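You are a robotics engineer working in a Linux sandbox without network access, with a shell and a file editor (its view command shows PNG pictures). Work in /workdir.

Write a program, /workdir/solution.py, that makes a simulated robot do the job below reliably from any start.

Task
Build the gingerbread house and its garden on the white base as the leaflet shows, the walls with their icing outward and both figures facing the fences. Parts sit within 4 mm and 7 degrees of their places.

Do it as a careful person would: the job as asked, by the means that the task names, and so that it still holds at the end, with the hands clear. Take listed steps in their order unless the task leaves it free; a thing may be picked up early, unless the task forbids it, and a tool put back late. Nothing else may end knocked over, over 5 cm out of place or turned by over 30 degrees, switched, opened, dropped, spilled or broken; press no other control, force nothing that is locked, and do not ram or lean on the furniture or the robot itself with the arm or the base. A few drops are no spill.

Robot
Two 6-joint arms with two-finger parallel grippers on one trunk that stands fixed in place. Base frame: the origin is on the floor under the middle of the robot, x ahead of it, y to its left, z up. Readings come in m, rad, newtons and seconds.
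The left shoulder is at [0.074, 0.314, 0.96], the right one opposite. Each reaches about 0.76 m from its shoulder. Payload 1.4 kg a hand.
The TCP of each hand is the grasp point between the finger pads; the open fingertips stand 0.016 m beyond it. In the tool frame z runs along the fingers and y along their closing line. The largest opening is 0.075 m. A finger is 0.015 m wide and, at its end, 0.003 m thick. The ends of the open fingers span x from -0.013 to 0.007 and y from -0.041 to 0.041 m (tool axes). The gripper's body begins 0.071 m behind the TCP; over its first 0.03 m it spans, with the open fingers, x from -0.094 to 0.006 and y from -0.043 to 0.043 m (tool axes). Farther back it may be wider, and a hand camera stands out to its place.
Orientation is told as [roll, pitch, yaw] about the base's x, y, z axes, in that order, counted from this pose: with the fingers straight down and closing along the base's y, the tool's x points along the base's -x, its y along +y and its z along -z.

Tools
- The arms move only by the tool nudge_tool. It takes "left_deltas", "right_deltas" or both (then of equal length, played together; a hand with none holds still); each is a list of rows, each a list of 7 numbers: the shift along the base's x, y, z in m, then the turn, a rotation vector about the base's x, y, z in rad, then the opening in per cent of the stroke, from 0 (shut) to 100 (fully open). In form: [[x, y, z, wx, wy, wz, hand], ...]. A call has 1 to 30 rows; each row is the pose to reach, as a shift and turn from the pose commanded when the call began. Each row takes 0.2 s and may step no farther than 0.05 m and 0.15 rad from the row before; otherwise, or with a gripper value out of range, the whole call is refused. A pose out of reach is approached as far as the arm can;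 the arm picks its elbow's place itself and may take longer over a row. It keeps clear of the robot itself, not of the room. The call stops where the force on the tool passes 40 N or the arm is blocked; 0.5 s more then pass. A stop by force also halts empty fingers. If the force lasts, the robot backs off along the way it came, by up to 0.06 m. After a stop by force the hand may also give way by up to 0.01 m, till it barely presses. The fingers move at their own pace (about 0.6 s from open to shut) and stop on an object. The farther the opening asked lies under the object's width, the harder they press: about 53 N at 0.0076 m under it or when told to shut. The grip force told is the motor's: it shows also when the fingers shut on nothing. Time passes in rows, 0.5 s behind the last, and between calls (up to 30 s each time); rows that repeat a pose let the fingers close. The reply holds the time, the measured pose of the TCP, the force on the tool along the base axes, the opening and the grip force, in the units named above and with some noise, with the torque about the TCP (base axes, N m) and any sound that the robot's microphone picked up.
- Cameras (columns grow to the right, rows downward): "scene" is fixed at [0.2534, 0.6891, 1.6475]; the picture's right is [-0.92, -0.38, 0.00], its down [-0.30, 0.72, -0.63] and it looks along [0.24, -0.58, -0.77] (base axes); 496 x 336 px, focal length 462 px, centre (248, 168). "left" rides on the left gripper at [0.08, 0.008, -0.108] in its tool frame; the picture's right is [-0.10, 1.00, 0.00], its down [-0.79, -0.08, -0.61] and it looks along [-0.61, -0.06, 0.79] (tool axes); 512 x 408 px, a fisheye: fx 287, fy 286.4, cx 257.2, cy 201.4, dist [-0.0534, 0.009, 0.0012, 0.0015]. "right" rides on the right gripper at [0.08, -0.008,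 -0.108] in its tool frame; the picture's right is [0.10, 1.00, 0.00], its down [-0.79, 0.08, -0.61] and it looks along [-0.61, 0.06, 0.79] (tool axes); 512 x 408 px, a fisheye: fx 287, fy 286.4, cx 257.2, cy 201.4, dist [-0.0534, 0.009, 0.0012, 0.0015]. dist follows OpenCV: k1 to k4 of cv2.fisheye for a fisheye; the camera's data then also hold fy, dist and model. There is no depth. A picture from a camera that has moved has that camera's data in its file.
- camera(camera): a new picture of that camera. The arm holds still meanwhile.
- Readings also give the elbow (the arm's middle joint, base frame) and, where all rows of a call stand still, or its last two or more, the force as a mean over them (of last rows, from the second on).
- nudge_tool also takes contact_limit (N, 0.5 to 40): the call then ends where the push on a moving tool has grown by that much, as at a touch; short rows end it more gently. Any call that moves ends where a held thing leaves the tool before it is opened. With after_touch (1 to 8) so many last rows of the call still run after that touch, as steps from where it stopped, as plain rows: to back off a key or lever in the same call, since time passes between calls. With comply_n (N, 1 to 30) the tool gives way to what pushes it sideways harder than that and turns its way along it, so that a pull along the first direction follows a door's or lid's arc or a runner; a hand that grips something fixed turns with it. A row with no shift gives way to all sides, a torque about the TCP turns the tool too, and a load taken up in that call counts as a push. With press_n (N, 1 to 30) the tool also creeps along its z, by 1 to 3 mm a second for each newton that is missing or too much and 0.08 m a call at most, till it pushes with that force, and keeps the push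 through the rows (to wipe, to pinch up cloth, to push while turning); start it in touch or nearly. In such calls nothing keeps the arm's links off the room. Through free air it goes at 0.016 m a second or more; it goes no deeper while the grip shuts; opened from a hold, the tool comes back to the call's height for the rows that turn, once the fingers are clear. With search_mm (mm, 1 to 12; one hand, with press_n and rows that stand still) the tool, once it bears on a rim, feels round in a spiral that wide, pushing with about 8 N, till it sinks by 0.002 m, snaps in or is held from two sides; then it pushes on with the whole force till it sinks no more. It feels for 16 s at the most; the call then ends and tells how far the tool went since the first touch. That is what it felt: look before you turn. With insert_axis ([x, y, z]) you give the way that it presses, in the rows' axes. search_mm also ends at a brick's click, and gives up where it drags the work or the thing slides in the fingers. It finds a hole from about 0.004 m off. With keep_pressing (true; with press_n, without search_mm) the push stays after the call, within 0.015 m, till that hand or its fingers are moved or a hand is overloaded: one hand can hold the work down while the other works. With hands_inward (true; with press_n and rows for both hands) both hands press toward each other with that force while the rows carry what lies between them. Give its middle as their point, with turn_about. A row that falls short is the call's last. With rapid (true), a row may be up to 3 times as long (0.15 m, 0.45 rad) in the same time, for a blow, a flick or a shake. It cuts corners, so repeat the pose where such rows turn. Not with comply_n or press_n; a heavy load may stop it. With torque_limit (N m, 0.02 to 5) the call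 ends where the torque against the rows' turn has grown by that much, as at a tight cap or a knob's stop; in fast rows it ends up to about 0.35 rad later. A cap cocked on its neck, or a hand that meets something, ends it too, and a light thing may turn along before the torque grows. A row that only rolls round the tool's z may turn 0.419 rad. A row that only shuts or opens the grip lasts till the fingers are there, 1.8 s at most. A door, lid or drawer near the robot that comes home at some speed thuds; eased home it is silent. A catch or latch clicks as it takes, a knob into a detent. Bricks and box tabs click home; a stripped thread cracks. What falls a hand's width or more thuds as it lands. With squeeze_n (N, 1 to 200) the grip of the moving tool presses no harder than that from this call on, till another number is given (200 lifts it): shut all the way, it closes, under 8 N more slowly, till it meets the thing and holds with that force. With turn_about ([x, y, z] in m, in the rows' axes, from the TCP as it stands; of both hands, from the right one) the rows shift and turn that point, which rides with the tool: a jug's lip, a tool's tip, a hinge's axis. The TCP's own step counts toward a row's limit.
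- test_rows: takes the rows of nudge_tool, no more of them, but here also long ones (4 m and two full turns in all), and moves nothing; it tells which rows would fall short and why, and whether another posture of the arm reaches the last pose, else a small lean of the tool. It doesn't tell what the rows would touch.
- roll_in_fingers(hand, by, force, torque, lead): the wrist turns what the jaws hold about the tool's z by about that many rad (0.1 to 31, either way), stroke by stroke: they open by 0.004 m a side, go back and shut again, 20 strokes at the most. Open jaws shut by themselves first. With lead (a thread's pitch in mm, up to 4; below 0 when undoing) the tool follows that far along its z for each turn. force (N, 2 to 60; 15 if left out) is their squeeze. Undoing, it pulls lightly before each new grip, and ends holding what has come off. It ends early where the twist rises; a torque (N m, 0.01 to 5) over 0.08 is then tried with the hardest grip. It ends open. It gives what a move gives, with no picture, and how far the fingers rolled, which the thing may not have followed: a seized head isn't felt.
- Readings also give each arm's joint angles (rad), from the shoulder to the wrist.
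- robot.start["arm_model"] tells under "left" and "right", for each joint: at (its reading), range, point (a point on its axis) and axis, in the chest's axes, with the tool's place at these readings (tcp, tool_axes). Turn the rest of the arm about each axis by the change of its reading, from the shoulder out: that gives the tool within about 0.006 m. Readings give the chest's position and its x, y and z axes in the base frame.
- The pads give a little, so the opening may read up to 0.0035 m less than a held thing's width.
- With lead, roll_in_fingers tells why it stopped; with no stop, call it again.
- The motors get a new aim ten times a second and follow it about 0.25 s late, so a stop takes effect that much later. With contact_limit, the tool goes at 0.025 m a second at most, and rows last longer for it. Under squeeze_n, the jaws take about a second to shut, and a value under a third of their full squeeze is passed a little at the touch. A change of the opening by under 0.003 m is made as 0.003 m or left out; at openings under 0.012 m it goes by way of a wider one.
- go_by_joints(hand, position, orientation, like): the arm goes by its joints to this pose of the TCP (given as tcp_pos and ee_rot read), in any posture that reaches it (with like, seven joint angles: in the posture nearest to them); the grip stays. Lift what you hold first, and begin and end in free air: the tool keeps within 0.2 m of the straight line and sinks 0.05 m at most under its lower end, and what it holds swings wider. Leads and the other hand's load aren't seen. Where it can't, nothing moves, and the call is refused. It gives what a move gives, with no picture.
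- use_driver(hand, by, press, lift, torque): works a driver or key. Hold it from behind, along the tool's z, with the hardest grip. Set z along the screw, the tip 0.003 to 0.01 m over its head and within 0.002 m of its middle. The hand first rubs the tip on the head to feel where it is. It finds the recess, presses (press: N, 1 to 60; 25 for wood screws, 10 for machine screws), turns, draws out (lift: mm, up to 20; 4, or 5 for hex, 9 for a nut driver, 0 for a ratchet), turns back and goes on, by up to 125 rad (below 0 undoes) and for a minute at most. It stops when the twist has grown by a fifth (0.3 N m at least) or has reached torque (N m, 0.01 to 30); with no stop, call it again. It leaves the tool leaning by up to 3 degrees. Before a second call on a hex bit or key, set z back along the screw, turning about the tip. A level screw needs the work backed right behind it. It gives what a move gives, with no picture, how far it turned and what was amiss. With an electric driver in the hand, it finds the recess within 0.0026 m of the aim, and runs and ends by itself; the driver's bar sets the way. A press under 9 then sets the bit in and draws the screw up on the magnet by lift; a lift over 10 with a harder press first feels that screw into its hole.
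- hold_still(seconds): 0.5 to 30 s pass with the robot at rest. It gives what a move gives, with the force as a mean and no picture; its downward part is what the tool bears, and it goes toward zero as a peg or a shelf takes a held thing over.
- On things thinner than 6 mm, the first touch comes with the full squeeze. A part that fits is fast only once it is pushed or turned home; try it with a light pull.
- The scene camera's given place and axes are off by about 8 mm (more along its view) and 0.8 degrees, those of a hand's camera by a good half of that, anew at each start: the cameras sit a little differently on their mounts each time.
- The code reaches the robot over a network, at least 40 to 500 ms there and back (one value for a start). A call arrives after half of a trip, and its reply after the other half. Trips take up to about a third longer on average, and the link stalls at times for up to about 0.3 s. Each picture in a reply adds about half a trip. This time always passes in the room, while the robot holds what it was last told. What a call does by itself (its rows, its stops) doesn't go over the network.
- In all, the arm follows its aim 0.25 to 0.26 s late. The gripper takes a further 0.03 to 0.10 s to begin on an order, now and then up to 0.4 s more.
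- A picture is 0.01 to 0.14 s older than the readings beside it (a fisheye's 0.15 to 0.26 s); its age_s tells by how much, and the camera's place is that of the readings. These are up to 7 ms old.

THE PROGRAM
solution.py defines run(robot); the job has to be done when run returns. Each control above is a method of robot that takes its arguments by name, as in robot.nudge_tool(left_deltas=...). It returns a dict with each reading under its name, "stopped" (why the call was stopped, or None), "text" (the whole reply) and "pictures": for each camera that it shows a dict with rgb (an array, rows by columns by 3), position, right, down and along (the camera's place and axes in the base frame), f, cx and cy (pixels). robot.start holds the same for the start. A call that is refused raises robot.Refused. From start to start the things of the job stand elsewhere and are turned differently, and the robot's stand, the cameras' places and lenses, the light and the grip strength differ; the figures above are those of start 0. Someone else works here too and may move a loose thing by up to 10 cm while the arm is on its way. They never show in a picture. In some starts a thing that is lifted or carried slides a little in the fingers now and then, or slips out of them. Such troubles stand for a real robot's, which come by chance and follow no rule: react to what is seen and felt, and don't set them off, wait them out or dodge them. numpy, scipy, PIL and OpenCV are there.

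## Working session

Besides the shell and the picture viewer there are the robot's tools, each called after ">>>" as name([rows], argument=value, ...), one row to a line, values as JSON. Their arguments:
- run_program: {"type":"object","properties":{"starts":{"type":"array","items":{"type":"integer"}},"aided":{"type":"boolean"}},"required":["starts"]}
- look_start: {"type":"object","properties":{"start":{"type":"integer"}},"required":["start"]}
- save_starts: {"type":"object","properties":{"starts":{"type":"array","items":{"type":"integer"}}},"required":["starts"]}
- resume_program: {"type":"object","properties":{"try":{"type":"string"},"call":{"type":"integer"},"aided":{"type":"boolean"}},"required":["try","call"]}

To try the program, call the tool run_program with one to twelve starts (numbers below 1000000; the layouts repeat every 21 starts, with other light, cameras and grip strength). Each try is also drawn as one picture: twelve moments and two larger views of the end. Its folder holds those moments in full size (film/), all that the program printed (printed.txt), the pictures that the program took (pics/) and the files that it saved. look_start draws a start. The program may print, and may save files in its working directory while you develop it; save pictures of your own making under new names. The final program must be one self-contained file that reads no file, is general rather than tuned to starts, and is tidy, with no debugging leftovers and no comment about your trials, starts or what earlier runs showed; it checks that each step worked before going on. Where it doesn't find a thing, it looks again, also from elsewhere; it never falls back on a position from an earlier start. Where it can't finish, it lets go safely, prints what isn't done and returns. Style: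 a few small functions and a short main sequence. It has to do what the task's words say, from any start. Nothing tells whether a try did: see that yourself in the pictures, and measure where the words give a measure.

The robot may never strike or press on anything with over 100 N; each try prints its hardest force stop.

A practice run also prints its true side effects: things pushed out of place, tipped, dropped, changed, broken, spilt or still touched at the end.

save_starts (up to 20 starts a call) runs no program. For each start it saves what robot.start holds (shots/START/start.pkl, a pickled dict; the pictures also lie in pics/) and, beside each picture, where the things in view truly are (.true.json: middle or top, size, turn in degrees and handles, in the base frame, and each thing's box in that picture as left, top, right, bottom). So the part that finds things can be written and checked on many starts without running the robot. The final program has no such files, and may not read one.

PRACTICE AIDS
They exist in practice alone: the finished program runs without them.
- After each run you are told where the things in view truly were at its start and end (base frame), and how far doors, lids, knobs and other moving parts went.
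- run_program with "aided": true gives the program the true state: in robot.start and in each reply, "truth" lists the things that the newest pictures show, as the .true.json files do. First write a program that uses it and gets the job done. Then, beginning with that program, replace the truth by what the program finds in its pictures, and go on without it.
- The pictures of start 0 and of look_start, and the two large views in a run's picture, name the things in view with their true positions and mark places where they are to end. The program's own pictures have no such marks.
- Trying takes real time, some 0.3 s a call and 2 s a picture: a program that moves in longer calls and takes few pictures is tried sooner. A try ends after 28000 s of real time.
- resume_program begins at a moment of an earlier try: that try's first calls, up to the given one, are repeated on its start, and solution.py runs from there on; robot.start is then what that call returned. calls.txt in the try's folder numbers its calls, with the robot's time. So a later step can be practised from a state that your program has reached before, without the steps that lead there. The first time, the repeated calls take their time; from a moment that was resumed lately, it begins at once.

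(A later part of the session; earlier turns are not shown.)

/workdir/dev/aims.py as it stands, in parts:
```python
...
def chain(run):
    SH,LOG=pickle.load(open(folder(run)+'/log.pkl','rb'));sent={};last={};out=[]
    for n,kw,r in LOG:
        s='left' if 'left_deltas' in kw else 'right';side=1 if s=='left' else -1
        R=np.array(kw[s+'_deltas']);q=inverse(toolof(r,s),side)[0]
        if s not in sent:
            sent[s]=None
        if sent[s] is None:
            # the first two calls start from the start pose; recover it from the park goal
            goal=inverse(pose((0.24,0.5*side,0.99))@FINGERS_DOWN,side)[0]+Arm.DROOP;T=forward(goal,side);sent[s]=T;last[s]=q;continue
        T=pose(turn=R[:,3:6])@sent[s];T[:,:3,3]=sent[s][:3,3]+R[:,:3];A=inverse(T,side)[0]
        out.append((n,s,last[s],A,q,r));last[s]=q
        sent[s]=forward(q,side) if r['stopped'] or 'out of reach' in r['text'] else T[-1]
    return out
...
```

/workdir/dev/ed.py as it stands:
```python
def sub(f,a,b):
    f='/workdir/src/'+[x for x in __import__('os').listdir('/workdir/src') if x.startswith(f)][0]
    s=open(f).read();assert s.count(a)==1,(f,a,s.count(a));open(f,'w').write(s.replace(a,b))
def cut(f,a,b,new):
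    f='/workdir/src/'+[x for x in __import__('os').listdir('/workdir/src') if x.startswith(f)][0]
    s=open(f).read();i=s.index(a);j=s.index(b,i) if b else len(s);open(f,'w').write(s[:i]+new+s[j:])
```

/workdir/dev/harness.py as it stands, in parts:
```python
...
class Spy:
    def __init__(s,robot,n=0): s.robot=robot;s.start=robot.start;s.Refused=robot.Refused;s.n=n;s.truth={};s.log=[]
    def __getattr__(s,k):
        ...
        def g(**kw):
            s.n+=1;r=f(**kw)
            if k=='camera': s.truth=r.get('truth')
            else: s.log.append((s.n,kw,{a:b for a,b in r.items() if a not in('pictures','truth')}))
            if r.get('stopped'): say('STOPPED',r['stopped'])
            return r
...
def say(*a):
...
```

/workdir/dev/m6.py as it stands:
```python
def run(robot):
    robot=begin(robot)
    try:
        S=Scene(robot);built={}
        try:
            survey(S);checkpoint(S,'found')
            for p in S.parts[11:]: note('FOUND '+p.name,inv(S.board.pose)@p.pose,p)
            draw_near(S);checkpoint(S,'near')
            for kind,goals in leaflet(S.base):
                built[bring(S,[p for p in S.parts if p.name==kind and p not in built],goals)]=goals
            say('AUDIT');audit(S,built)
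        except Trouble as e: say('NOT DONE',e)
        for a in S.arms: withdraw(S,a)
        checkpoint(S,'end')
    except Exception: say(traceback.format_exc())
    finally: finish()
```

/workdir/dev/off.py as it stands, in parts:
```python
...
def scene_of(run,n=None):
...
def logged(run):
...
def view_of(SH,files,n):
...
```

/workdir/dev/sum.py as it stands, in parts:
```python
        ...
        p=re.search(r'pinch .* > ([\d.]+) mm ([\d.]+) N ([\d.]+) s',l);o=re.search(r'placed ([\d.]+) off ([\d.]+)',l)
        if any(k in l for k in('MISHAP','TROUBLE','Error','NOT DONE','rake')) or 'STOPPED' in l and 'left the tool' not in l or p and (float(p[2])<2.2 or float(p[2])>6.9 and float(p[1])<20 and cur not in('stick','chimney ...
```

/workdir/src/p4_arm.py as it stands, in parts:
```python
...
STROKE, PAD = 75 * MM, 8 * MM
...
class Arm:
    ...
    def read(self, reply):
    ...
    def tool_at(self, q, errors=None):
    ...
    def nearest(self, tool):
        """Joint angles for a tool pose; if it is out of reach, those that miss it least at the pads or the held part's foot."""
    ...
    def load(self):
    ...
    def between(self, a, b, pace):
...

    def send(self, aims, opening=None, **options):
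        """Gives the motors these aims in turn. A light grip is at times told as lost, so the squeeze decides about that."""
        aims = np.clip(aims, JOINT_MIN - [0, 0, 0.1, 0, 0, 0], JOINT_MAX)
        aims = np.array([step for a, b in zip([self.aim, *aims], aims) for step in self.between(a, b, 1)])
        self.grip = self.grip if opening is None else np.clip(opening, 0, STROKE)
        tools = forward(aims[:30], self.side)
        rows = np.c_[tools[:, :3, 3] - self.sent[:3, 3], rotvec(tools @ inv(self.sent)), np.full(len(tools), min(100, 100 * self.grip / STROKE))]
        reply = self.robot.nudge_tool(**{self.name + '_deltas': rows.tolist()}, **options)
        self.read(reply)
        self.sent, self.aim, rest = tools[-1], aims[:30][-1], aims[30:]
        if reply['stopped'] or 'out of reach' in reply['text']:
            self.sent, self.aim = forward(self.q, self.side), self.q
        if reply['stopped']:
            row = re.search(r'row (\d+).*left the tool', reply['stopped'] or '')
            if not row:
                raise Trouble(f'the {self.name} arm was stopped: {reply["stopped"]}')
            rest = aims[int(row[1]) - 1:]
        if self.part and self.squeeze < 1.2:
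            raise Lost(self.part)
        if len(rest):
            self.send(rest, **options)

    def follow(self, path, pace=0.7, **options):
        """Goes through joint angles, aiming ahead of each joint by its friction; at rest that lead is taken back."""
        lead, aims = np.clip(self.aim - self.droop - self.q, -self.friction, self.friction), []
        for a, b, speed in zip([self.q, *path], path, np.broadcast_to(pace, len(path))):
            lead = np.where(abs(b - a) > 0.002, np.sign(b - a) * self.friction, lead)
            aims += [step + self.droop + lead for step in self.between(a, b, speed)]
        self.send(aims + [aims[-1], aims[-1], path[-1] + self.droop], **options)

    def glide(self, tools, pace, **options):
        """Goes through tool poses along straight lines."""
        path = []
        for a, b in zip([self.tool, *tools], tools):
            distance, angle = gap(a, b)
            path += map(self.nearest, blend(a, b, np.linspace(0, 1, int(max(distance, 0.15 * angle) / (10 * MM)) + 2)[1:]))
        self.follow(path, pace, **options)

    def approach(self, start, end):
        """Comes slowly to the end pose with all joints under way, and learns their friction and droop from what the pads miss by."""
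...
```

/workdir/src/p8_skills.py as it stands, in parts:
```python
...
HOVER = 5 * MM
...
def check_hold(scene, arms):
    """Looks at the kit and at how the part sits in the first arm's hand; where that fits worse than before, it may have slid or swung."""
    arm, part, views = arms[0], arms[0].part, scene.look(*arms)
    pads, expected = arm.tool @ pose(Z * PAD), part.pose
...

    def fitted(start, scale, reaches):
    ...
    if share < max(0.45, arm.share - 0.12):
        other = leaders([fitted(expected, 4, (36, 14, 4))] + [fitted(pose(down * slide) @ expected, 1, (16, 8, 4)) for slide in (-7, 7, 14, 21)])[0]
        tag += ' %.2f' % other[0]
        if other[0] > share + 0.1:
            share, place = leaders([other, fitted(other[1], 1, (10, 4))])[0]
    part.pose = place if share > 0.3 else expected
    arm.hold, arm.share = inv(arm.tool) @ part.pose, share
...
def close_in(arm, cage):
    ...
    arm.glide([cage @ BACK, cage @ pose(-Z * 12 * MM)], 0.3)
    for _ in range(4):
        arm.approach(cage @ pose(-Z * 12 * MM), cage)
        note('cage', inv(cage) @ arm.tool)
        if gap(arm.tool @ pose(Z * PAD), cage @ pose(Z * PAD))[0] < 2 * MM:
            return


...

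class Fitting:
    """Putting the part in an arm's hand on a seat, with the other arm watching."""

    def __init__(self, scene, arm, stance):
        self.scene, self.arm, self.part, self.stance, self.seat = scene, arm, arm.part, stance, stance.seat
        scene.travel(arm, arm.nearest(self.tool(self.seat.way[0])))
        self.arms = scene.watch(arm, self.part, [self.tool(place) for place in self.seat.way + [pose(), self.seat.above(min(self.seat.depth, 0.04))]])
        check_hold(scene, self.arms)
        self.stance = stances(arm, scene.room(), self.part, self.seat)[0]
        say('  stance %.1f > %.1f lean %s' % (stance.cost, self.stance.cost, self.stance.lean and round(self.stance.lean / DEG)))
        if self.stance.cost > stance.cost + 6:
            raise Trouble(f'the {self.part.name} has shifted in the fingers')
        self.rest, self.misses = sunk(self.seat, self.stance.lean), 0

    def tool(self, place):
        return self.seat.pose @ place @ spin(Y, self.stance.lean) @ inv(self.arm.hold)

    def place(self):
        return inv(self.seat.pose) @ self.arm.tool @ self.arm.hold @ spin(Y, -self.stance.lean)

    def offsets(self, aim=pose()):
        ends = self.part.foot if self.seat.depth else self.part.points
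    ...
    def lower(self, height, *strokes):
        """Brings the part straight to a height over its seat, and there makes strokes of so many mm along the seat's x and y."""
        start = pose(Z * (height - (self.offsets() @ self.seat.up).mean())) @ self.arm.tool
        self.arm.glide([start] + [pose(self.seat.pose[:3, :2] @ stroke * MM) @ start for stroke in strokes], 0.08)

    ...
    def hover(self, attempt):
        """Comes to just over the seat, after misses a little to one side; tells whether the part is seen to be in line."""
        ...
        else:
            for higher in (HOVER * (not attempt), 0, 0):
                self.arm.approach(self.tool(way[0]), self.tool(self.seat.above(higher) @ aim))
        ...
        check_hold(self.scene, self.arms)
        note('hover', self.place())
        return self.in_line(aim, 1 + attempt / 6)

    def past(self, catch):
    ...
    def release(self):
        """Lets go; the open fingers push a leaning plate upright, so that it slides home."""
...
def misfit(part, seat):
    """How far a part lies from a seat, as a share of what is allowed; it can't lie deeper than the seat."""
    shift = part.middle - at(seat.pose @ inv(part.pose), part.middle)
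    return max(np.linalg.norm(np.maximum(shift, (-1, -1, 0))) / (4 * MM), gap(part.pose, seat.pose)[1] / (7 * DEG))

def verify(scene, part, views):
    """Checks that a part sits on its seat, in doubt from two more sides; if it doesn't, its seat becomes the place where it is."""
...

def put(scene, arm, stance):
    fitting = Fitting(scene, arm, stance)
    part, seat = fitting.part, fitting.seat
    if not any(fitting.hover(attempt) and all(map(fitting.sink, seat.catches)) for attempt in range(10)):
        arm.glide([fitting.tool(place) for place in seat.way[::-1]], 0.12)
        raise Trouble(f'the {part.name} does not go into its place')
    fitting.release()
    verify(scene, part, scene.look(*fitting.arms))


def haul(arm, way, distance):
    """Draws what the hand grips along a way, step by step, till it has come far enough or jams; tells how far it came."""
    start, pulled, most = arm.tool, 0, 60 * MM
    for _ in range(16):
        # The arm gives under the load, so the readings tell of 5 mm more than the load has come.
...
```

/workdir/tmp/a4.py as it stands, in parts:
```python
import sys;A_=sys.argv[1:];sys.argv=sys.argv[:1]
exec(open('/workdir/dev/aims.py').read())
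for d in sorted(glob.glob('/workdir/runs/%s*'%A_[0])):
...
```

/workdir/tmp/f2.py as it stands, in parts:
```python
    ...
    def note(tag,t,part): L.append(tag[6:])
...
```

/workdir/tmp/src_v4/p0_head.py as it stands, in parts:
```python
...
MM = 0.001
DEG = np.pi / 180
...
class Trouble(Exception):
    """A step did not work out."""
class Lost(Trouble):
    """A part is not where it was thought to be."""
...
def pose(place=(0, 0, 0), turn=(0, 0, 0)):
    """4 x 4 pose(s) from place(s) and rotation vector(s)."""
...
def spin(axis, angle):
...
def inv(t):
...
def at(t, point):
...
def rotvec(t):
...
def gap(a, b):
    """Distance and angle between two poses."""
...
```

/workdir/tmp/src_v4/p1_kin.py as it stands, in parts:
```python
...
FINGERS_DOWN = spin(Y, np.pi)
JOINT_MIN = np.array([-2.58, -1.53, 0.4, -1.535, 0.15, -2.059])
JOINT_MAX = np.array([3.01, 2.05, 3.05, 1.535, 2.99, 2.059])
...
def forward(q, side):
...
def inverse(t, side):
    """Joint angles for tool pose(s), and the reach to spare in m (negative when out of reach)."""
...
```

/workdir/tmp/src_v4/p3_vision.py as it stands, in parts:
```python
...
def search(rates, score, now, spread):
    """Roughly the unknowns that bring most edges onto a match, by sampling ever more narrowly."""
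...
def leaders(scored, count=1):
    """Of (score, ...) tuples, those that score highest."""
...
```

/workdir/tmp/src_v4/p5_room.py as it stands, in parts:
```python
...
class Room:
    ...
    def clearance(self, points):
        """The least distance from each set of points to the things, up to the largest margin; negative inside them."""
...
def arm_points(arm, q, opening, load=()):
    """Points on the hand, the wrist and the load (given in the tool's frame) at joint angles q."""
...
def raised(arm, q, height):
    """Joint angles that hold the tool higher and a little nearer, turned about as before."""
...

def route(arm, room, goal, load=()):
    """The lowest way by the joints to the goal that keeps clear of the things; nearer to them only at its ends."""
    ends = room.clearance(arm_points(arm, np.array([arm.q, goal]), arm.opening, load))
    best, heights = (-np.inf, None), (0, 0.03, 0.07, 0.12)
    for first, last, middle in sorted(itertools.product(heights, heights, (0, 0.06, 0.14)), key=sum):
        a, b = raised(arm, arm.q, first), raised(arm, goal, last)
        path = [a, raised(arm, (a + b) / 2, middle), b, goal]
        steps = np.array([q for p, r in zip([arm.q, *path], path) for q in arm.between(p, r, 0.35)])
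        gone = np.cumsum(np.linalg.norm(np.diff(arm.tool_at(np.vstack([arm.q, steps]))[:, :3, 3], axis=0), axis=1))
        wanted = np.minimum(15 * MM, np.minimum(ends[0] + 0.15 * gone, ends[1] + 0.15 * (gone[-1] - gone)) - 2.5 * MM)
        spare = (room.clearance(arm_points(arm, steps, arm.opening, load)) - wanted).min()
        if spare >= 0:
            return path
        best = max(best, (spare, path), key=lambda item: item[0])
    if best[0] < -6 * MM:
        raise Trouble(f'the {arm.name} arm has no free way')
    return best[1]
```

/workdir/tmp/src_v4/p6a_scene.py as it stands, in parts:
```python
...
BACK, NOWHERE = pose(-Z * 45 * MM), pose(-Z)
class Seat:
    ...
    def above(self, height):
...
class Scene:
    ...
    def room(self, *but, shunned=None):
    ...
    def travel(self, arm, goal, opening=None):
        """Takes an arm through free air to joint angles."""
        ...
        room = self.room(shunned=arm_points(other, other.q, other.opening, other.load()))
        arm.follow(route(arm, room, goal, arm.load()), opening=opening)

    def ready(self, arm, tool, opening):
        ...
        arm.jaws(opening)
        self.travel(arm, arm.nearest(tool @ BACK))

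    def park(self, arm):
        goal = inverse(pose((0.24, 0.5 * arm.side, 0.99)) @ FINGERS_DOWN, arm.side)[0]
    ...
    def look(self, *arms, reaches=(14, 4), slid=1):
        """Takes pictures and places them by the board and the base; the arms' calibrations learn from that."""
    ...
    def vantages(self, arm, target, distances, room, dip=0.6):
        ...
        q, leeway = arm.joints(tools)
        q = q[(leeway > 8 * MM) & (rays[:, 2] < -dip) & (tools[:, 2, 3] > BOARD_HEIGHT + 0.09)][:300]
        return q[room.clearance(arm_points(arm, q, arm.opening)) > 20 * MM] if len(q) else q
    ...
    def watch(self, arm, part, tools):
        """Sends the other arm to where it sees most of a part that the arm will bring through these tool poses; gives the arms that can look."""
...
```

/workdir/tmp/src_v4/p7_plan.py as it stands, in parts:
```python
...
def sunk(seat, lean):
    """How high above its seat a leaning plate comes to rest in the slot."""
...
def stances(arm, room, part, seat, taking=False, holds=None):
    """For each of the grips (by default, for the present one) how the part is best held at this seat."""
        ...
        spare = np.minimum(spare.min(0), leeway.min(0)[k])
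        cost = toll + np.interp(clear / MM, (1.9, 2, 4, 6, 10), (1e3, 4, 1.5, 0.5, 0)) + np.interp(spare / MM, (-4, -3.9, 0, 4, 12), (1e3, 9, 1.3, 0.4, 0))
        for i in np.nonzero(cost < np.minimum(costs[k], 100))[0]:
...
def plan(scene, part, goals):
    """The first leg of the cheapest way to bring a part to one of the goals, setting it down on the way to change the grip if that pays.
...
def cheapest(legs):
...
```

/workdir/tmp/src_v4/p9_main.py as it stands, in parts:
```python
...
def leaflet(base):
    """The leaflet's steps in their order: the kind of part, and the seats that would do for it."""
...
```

```bash
cd /workdir; cat > tmp/e3.py <<'EOF'
import sys; sys.path.insert(0,'/workdir/dev')
from ed import *
cut('p4','    def send(self, aims','    def follow(self','''    def send(self, aims, opening=None, **options):
        """Gives the motors these aims in turn. A light grip is at times told as lost, so the squeeze decides about that."""
        aims = np.clip(aims, JOINT_MIN - [0, 0, 0.1, 0, 0, 0], JOINT_MAX)
        aims = [step for a, b in zip([self.aim, *aims], aims) for step in self.between(a, b, 1)]
        now, rest = (aims, []) if len(aims) <= 30 else (aims[:28] + aims[27:28] * 2, aims[28:])
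        self.grip = self.grip if opening is None else np.clip(opening, 0, STROKE)
        tools = forward(np.array(now), self.side)
        rows = np.c_[tools[:, :3, 3] - self.sent[:3, 3], rotvec(tools @ inv(self.sent)), np.full(len(tools), min(100, 100 * self.grip / STROKE))]
        reply = self.robot.nudge_tool(**{self.name + '_deltas': rows.tolist()}, **options)
        self.read(reply)
        self.sent, self.aim = tools[-1], now[-1]
        if reply['stopped'] or 'out of reach' in reply['text']:
            self.sent, self.aim = forward(self.q, self.side), self.q
            self.pin()
        if reply['stopped']:
            row = re.search(r'row (\\d+).*left the tool', reply['stopped'])
            if not row:
                raise Trouble(f'the {self.name} arm was stopped: {reply["stopped"]}')
            rest = aims[min(int(row[1]), len(aims)) - 1:]
        if self.part and self.squeeze < 1.2:
            raise Lost(self.part)
        if rest:
            self.send(rest, **options)

    def pin(self):
        """Commands the present aim outright: rows count from the commanded pose, which stops and long calls leave some millimetres off."""
        turn = Rotation.from_matrix((self.sent @ inv(FINGERS_DOWN))[:3, :3]).as_euler('xyz')
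        for _ in range(3):
            try:
                self.read(self.robot.go_by_joints(hand=self.name, position=self.sent[:3, 3].tolist(), orientation=turn.tolist(),
                                                  like=list(self.reply[self.name + '_joint angles'])))
            except self.robot.Refused as e:
                say('REFUSED', e, self.aim * 100)
                return
            if not self.reply['stopped']:
                return

''')
cut('p5','def route(arm',None,'''def route(arm, room, goal, load=()):
    """The lowest way by the joints to the goal that keeps well clear of the things; nearer to them only at its ends."""
    ends = room.clearance(arm_points(arm, np.array([arm.q, goal]), arm.opening, load))
    best, heights = (-np.inf, None, 0), (0, 0.03, 0.07, 0.12)
    for first, last, middle in sorted(itertools.product(heights, heights, (0, 0.06, 0.14)), key=sum):
        a, b = raised(arm, arm.q, first), raised(arm, goal, last)
        path = [a, raised(arm, (a + b) / 2, middle), b, goal]
        steps = np.array([q for p, r in zip([arm.q, *path], path) for q in arm.between(p, r, 0.25)])
        gone = np.cumsum(np.linalg.norm(np.diff(arm.tool_at(np.vstack([arm.q, steps]))[:, :3, 3], axis=0), axis=1))
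        wanted = np.minimum(24 * MM, np.minimum(ends[0] + 0.3 * gone, ends[1] + 0.3 * (gone[-1] - gone))) - 4 * MM
        clear = room.clearance(arm_points(arm, steps, arm.opening, load))
        if (clear >= wanted).all():
            return path
        best = max(best, (-np.sum(np.maximum(wanted - clear, 0) / (np.maximum(clear, 0) + 3 * MM)), path, clear.min()), key=lambda item: item[0])
    if best[2] < min(ends.min(), 0) - 4 * MM:
        raise Trouble(f'the {arm.name} arm has no free way')
    return best[1]
''')
sub('p6a','''        arm.follow(route(arm, room, goal, arm.load()), opening=opening)
''','''        arm.follow(route(arm, room, goal, arm.load()), (0.3, 0.5, 0.5, 0.3) if arm.part else (0.5, 0.8, 0.8, 0.5), opening=opening)
''')
sub('p6a','''        self.travel(arm, arm.nearest(tool @ BACK))
''','''        self.travel(arm, arm.nearest(tool @ BACK))
        arm.pin()
''')
sub('p6a','q = q[(leeway > 8 * MM) & (rays','q = q[(leeway > 8 * MM) & (q[:, 1] > -0.55) & (rays')
sub('p7','(1e3, 9, 1.3, 0.4, 0)','(1e3, 16, 1.6, 0.4, 0)')
sub('p8','''        other = leaders([fitted(expected, 4, (36, 14, 4))] + [fitted(pose(down * slide) @ expected, 1, (16, 8, 4)) for slide in (-7, 7, 14, 21)])[0]
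''','''        other = leaders([fitted(expected, 4, (36, 14, 4))] + [fitted(pose(down * slide) @ expected, 1, (16, 8, 4)) for slide in (-7, 7, 14, 21)])[0]
        if max(share, other[0]) < 0.36:
            swung = [pads @ spin(Y, angle * DEG) @ inv(pads) @ expected for angle in range(-90, 91, 12) if abs(angle) > 10]
            other = leaders([other] + [fitted(start, 2.5, (20, 10, 4)) for start in swung])[0]
''')
sub('p8','''    for _ in range(4):
        arm.approach(cage @ pose(-Z * 12 * MM), cage)
        note('cage', inv(cage) @ arm.tool)
        if gap(arm.tool @ pose(Z * PAD), cage @ pose(Z * PAD))[0] < 2 * MM:
            return
''','''    for slack in (2, 2, 2.5, 3, 4, 5, 6):
        arm.approach(cage @ pose(-Z * 12 * MM), cage)
        note('cage', inv(cage) @ arm.tool)
        if gap(arm.tool @ pose(Z * PAD), cage @ pose(Z * PAD))[0] < slack * MM:
            return
''')
cut('p8','class Fitting:','    def tool(self, place)','''class Fitting:
    """Putting the part in an arm's hand on a seat, with the other arm watching."""

    def __init__(self, scene, arm, stance):
        self.scene, self.arm, self.part, self.stance, self.seat = scene, arm, arm.part, stance, stance.seat
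        self.limit, self.misses, self.line = stance.cost + 6, 0, None
        self.way_out = [self.tool(place) for place in self.seat.way[::-1]]
        scene.travel(arm, arm.nearest(self.way_out[-1]))
        arm.pin()
        self.arms = scene.watch(arm, self.part, [self.tool(place) for place in self.seat.way + [pose(), self.seat.above(min(self.seat.depth, 0.04))]])
        check_hold(scene, self.arms)

    def feasible(self):
        """Chooses the stance anew for the way the part now sits in the fingers; tells whether there is one."""
        stance = stances(self.arm, self.scene.room(), self.part, self.seat)[0]
        say('  stance %.1f > %.1f lean %s' % (self.stance.cost, stance.cost, stance.lean and round(stance.lean / DEG)))
        if stance.cost < self.limit:
            self.stance, self.rest = stance, sunk(self.seat, stance.lean)
        return stance.cost < self.limit

''')
sub('p8','''        start = pose(Z * (height - (self.offsets() @ self.seat.up).mean())) @ self.arm.tool
''','''        start = pose(Z * ((self.arm.tool - self.line)[2, 3] + height - (self.offsets() @ self.seat.up).mean())) @ self.line
''')
sub('p8','''        note('hover', self.place())
''','''        note('hover', self.place())
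        self.line = self.arm.tool
''')
sub('p8',"for higher in (HOVER * (not attempt), 0, 0):","for higher in (HOVER * (not attempt), 0, 0, 0):")
cut('p8','def put(scene','def haul(','''def put(scene, arm, stance):
    fitting = Fitting(scene, arm, stance)
    part, seat = fitting.part, fitting.seat
    if not fitting.feasible():
        raise Trouble(f'the {part.name} has shifted in the fingers')
    for attempt in itertools.takewhile(lambda attempt: not attempt or fitting.feasible(), range(10)):
        if fitting.hover(attempt) and all(map(fitting.sink, seat.catches)):
            fitting.release()
            return verify(scene, part, scene.look(*fitting.arms))
    arm.glide(fitting.way_out, 0.12)
    raise Trouble(f'the {part.name} does not go into its place')


''')
sub('p8','''    """How far a part lies from a seat, as a share of what is allowed; it can't lie deeper than the seat."""
    shift = part.middle - at(seat.pose @ inv(part.pose), part.middle)
''','''    """How far a part lies from a seat, as a share of what is allowed; it can't lie deeper, and it may lean by the slot's play."""
    point = at(part.pose, Z * seat.depth) if seat.depth else part.middle
    shift = point - at(seat.pose @ inv(part.pose), point)
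''')
EOF
python3 tmp/e3.py; grep -n "def leaders" -A4 src/p3_vision.py; grep -n "def loose" -A14 src/p3_vision.py
```

```text
298:def leaders(scored, count=1):
299-    """Of (score, ...) tuples, those that score highest."""
300-    return sorted(scored, key=lambda item: -item[0])[:count]
171:def loose(things, frame, shifts, turns):
172-    """A freedom: the things may move together by about so many mm along and degrees about the frame's axes."""
173-    sizes = np.r_[np.broadcast_to(shifts, 3) * MM, np.broadcast_to(turns, 3) * DEG]
174-    steps = np.diag(sizes)[sizes > 0] * 1e-3
175-    return dict.fromkeys(things, motion_of(frame @ pose(steps[:, :3], steps[:, 3:]) @ inv(frame)).T * 1e3)
176-
177-
178-def search(rates, score, now, spread):
179-    """Roughly the unknowns that bring most edges onto a match, by sampling ever more narrowly."""
180-    luck, middle = np.random.default_rng(0), score.shape[1] // 2
181-    some = luck.permutation(len(score))[:500]
182-    rates, reward = rates[some] / Edges.STEP, np.maximum(score[some], 0) ** 3
183-    mean, cover = now, np.eye(len(now)) * spread ** 2
184-    for blur in middle * np.geomspace(0.12, 1.2 / middle, 12):
185-        soft = np.pad(gaussian_filter1d(reward, blur, 1), ((0, 0), (1, 1)), constant_values=reward.mean())
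```

```bash
cd /workdir; ls runs/040_start240 | head -40 | tr '\n' ' '; ls runs/040_start240/pics | tail -4; tail -c 600 runs/040_start240/printed.txt
```

```text
calls.txt ck_132.pkl ck_165.pkl ck_202.pkl ck_229.pkl ck_28.pkl ck_299.pkl ck_328.pkl ck_361.pkl ck_387.pkl ck_40.pkl ck_415.pkl ck_445.pkl ck_470.pkl ck_504.pkl ck_544.pkl ck_575.pkl ck_606.pkl ck_62.pkl ck_632.pkl ck_657.pkl ck_684.pkl ck_694.pkl ck_96.pkl film film.png log.pkl out.txt pics printed.txt solution.py 751_right.json
751_right.png
753_right.json
753_right.png
```

```bash
cd /workdir; cat >> dev/harness.py <<'EOF'
def score(robot):
    # true errors of the parts against the base, from the newest truths
    robot.camera(camera='scene');L=[t.get('things',t) if isinstance(t,dict) else t for t in SPY.truths[::-1] if t]
    b=next((x for t in L for x in t if 'house base' in x['name']),None)
    if not b: return
    B=pose(np.array(b['centre'])-Z*0.011,Z*(b['yaw']+90)*DEG);out=''
    for name,c in [('gable',(84.5,0,63)),('gable',(-14.5,0,63)),('wall',(35,44.5,40)),('wall',(35,-44.5,40)),('roof',(35,38.2,101.7)),('roof',(35,-38.2,101.7)),('chimney',(35,0,136)),('forked',(40,-114,48)),('pointed',(40,-114,54.8)),('figure',(-45,-114,43)),('figure',(0,112,43)),('stick',(-85,120,43)),('fence',(-90,52,27.8)),('fence',(-90,-52,27.8))]:
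        e=next((e for t in L for e in [sorted(((at(inv(B),x['centre'])*1e3-c,x) for x in t if name in x['name']),key=lambda e:np.linalg.norm(e[0]))] if e and np.linalg.norm(e[0][0])<25),None)
        out+=' %s %s'%(name[:3],'MISSING' if not e else '%.1f/%d'%(np.linalg.norm(e[0][0]),max(abs((e[0][1]['yaw']-b['yaw']+45)%90-45)*(name!='stick'),abs(e[0][1]['tilt']-40*(name=='roof')))))
    say('SCORE',out,'base moved %.1f'%(1e3*np.linalg.norm(np.array(b['centre'])-[x for t in L for x in t if 'house base' in x['name']][-1]['centre'])))
EOF
sed -i "s/if k=='camera': s.truth=r.get('truth')/if k=='camera': s.truth=r.get('truth');s.truths.append(s.truth)/; s/s.truth={};s.log=\[\]/s.truth={};s.truths=[];s.log=[]/" dev/harness.py
sed -i "s/        checkpoint(S,'end')/        checkpoint(S,'end');score(robot)/" dev/m6.py
sed -i "s/'NOT DONE','rake')/'NOT DONE','rake','REFUSED','SCORE')/; s/l)\[:130\])/l)[:200 if 'SCORE' in l else 125])/" dev/sum.py
python3 - <<'EOF'
s=open('/workdir/dev/aims.py').read()
s=s.replace("""        s='left' if 'left_deltas' in kw else 'right';side=1 if s=='left' else -1
""","""        if 'position' in kw:
            s=kw['hand'];sent[s]=pose(kw['position'],Rotation.from_euler('xyz',kw['orientation']).as_rotvec())@FINGERS_DOWN;continue
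        s='left' if 'left_deltas' in kw else 'right';side=1 if s=='left' else -1
""")
open('/workdir/dev/aims.py','w').write(s)
EOF
cat > tmp/h1.py <<'EOF'
# offline: swing search and routes
exec(open('/workdir/dev/off.py').read())
def say(*a): print(*a)
for run,n,ns,k in(('040_243',145,(162,163),0),('040_246',184,(206,207),2)):
    S=scene_of(run,n);SH,files,LOG=logged(run);V=[view_of(SH,files,m) for m in ns]
    x=[x for x in SH if x[0]==ns[1]][0]
    for b,(kk,p) in zip([S.board,S.base]+S.parts,x[2]): b.pose=p
    arm=S.arms[0];T=V[0].masks[0].pose;part=min(S.parts,key=lambda p:np.linalg.norm(p.middle-T[:3,3]))
    class A: pass
    a=A();a.part=part;a.tool=T;a.squeeze=4;a.hold=inv(T)@part.pose;a.share=1;a.grip0=inv(a.hold)
    S.look=lambda *arms:V
    t=time.time();check_hold(S,[a]);print(part.name,time.time()-t)
EOF
python3 tmp/h1.py
```

```text
   hold 0.21 0.70 4.0 N [-0.5 73.3 15.4] [51.6 -0.2  0. ]
gable 14.607157468795776
   hold 0.11 0.73 4.0 N [ 0.5 31.8 26.3] [42.4 -1.   0.6]
wall 13.316020011901855
```

```bash
cd /workdir; cat > tmp/e4.py <<'EOF'
import sys; sys.path.insert(0,'/workdir/dev')
from ed import *
sub('p5','''    """The lowest way by the joints to the goal that keeps well clear of the things; nearer to them only at its ends."""
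''','''    """The lowest way by the joints to the goal that keeps well clear of the things, even if the load slides; nearer only at its ends."""
    load = np.vstack([load, load - arm.tool[2, :3] * 12 * MM]) if len(load) else load
''')
EOF
python3 tmp/e4.py; cat > tmp/h2.py <<'EOF'
exec(open('/workdir/dev/off.py').read())
def say(*a): print(*a)
def trial(S,leg):
    arm,part=leg.arm,leg.part;seat=part.seat;keep=arm.q
    arm.part,arm.hold,part.seat,arm.opening=part,inv(leg.grip),None,leg.width
    a=arm.nearest(seat.pose@seat.way[0]@leg.source.slant@leg.grip);b=arm.nearest(leg.target.seat.pose@leg.target.seat.way[0]@spin(Y,leg.target.lean)@leg.grip)
    room=S.room();o=''
    for arm.q,goal in((a,b),(b,a)):
        t=time.time();p=route(arm,room,goal,arm.load());t=time.time()-t
        steps=np.array([q for u,v in zip([arm.q,*p],p) for q in arm.between(u,v,0.25)]);c=room.clearance(arm_points(arm,steps,arm.opening,arm.load()))/MM
        o+=' | %.1fs z%s c %s'%(t,((arm.tool_at(np.array([arm.q,*p]))[:,2,3]-.752)*1e3).round().astype(int),''.join('%x'%min(15,max(0,int(x/2))) for x in c[:14])+'..%d..'%c[len(c)//4:-len(c)//4].min()+''.join('%x'%min(15,max(0,int(x/2))) for x in c[-14:]))
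    print(part.name[:5],arm.name[0],'c%.1f'%leg.cost,o);arm.part=None;arm.q=keep;part.seat=leg.target.seat;part.pose=part.seat.pose
for run in sys.argv[1:]:
    S=scene_of(run,65);built=[]
    for a in S.arms: a.q=inverse(pose((0.24, 0.5 * a.side, 0.99)) @ FINGERS_DOWN, a.side)[0]
    for kind,goals in leaflet(S.base):
        parts=[p for p in S.parts if p.name==kind and p not in built]
        for _ in range(4):
            leg=cheapest(plan(S,p,goals) for p in parts)
            if leg.cost==np.inf: print('inf',kind);break
            trial(S,leg);parts=[leg.part]
            if leg.part.seat in goals: break
        built.append(leg.part)
EOF
python3 tmp/h2.py 040_236
```

```text
gable l c16.0  | 0.3s z[121 191 211 135 135] c cccccccccccccc..24..cccccccccccccc | 0.3s z[135 135 211 191 121] c cccccccccccccc..24..cccccccccccccc
gable r c6.5  | 0.0s z[147 147 161 175 145] c cccccccccccccc..24..cccccccccccccc | 0.0s z[145 145 163 177 147] c cccccccccccccc..24..cccccccccccccc
gable l c13.5  | 0.0s z[119 119 186 136 136] c cccccccccccccc..24..cccccccccccccc | 0.0s z[136 136 186 119 119] c cccccccccccccc..24..cccccccccccccc
wall l c15.4  | 0.3s z[ 98  98 246 110 110] c cccccccccccccc..24..cccccccccccccc | 0.3s z[110 110 246  98  98] c cccccccccccccc..24..cccccccccccccc
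wall r c4.4  | 0.2s z[108 108 277 176 146] c cccccccccccccc..24..cccccccc853321 | 0.2s z[146 146 279 138 108] c 1358accccccccc..24..cccccccccccccc
wall l c8.3  | 0.8s z[ 95 218 260 145 145] c cccccccccccccc..24..ccccccb8530111 | 0.8s z[145 145 260 218  95] c 110358bccccccc..24..cccccccccccccc
roof r c6.4  | 0.5s z[ 54 174 160 146  76] c cccccccccccccc..24..cccccccc988555 | 0.5s z[ 76 146 160 174  54] c 55889ccccccccc..24..ccccccccccccc9
roof l c3.3  | 0.6s z[ 75 195 198 209 139] c 5557accccccccc..24..cccccccccccc86 | 0.6s z[139 259 340 145  75] c 8ccccccccccccc..24..cccccccc855555
roof r c4.7  | 0.1s z[ 52  82 141 207 137] c cccccccccccccc..24..cccccccccccc87 | 0.1s z[137 137 161  82  52] c 7889accccccccc..24..cccccccccccccc
chimn r c6.9  | 0.0s z[ 61  61  86 113  83] c 898888bccccccc..16..888bcccccccccc | 0.0s z[ 83 113  86  61  61] c cccccccccb8888..16..ccccccb8888988
chimn r c3.4  | 0.1s z[ 80 110 204 174 174] c cccccccccccccc..24..ccccccccccccaa | 0.1s z[174 174 204 110  80] c accccccccccccc..24..cccccccccccccc
forke r c4.0  | 0.9s z[ 99 168 157 231 111] c cccccccccccccc..24..cccccccccc8888 | 0.9s z[111 231 137 129  99] c 888ccccccccccc..24..cccccccccccccc
point r c7.2  | 0.1s z[ 97  97 185 197 167] c cccccccccccccc..24..ccccccccccccca | 0.1s z[167 197 185  97  97] c cccccccccccccc..24..cccccccccccccc
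figur r c5.4  | 0.1s z[ 89 119 170 221 101] c cccccccccccccc..24..cccccccccccccc | 0.2s z[101 171 203 119  89] c cccccccccccccc..24..cccccccccccccc
figur l c3.7  | 0.0s z[ 90  90 153 101 101] c cccccccccccccc..24..ccccccccccca88 | 0.0s z[101 101 153  90  90] c 8acccccccccccc..24..cccccccccccccc
stick r c3.2  | 0.2s z[102 102 224 228 108] c cccccccccccccc..24..cccccccccccccc | 0.2s z[108 228 224 102 102] c cccccccccccccc..24..cccccccccccccc
fence l c3.5  | 0.0s z[ 74 104  97  86  86] c cccccccccccccc..24..cccccccccccccc | 0.0s z[ 86  86  97 104  74] c cccccccccccccc..24..cccccccccccccc
fence r c3.9  | 0.0s z[ 74 104  96  86  86] c cccccccccccccc..24..cccccccccccccc | 0.0s z[ 86  86  96 104  74] c cccccccccccccc..24..ccccccccccccca
```

```bash
cd /workdir; ls; ls src dev; cat dev/mk.sh; cat dev/m6.py; wc -l src/*.py
```

```text
dev
pics
runs
shots
solution.py
src
start0
tmp
dev:
__pycache__
aims.py
base.py
calls.py
ctl0.py
ctl1.py
dots.py
ed.py
edgeres.py
face.py
g1.py
g2.py
harness.py
holds.py
kin.py
legs.py
lg.py
lib0.py
m1.py
m2.py
m3.py
m4.py
m5.py
m6.py
m7.py
m8.py
mk.sh
mont.py
off.py
pair.py
pl.py
puts.py
raw.py
refit.py
show.py
sum.py
tex.py
vis0.py
x1.py

src:
p0_head.py
p1_kin.py
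p2_model.py
p3_vision.py
p4_arm.py
p5_room.py
p6a_scene.py
p6b_find.py
p7_plan.py
p8_skills.py
p9_main.py
#!/bin/bash
# usage: dev/mk.sh main.py  -> solution.py = sources + harness + main
cd /workdir; (echo "import os; os.environ['OMP_NUM_THREADS']=os.environ['OPENBLAS_NUM_THREADS']='1'"; cat src/p*.py; echo; echo 'cv2.setNumThreads(1)'; cat dev/harness.py "$1") > solution.py; python3 -c "import ast;ast.parse(open('/workdir/solution.py').read())"
def run(robot):
    robot=begin(robot)
    try:
        S=Scene(robot);built={}
        try:
            survey(S);checkpoint(S,'found')
            for p in S.parts[11:]: note('FOUND '+p.name,inv(S.board.pose)@p.pose,p)
            draw_near(S);checkpoint(S,'near')
            for kind,goals in leaflet(S.base):
                built[bring(S,[p for p in S.parts if p.name==kind and p not in built],goals)]=goals
            say('AUDIT');audit(S,built)
        except Trouble as e: say('NOT DONE',e)
        for a in S.arms: withdraw(S,a)
        checkpoint(S,'end');score(robot)
    except Exception: say(traceback.format_exc())
    finally: finish()
   83 src/p0_head.py
   42 src/p1_kin.py
  149 src/p2_model.py
  300 src/p3_vision.py
  190 src/p4_arm.py
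   80 src/p5_room.py
  177 src/p6a_scene.py
   73 src/p6b_find.py
  167 src/p7_plan.py
  269 src/p8_skills.py
  111 src/p9_main.py
 1641 total
```

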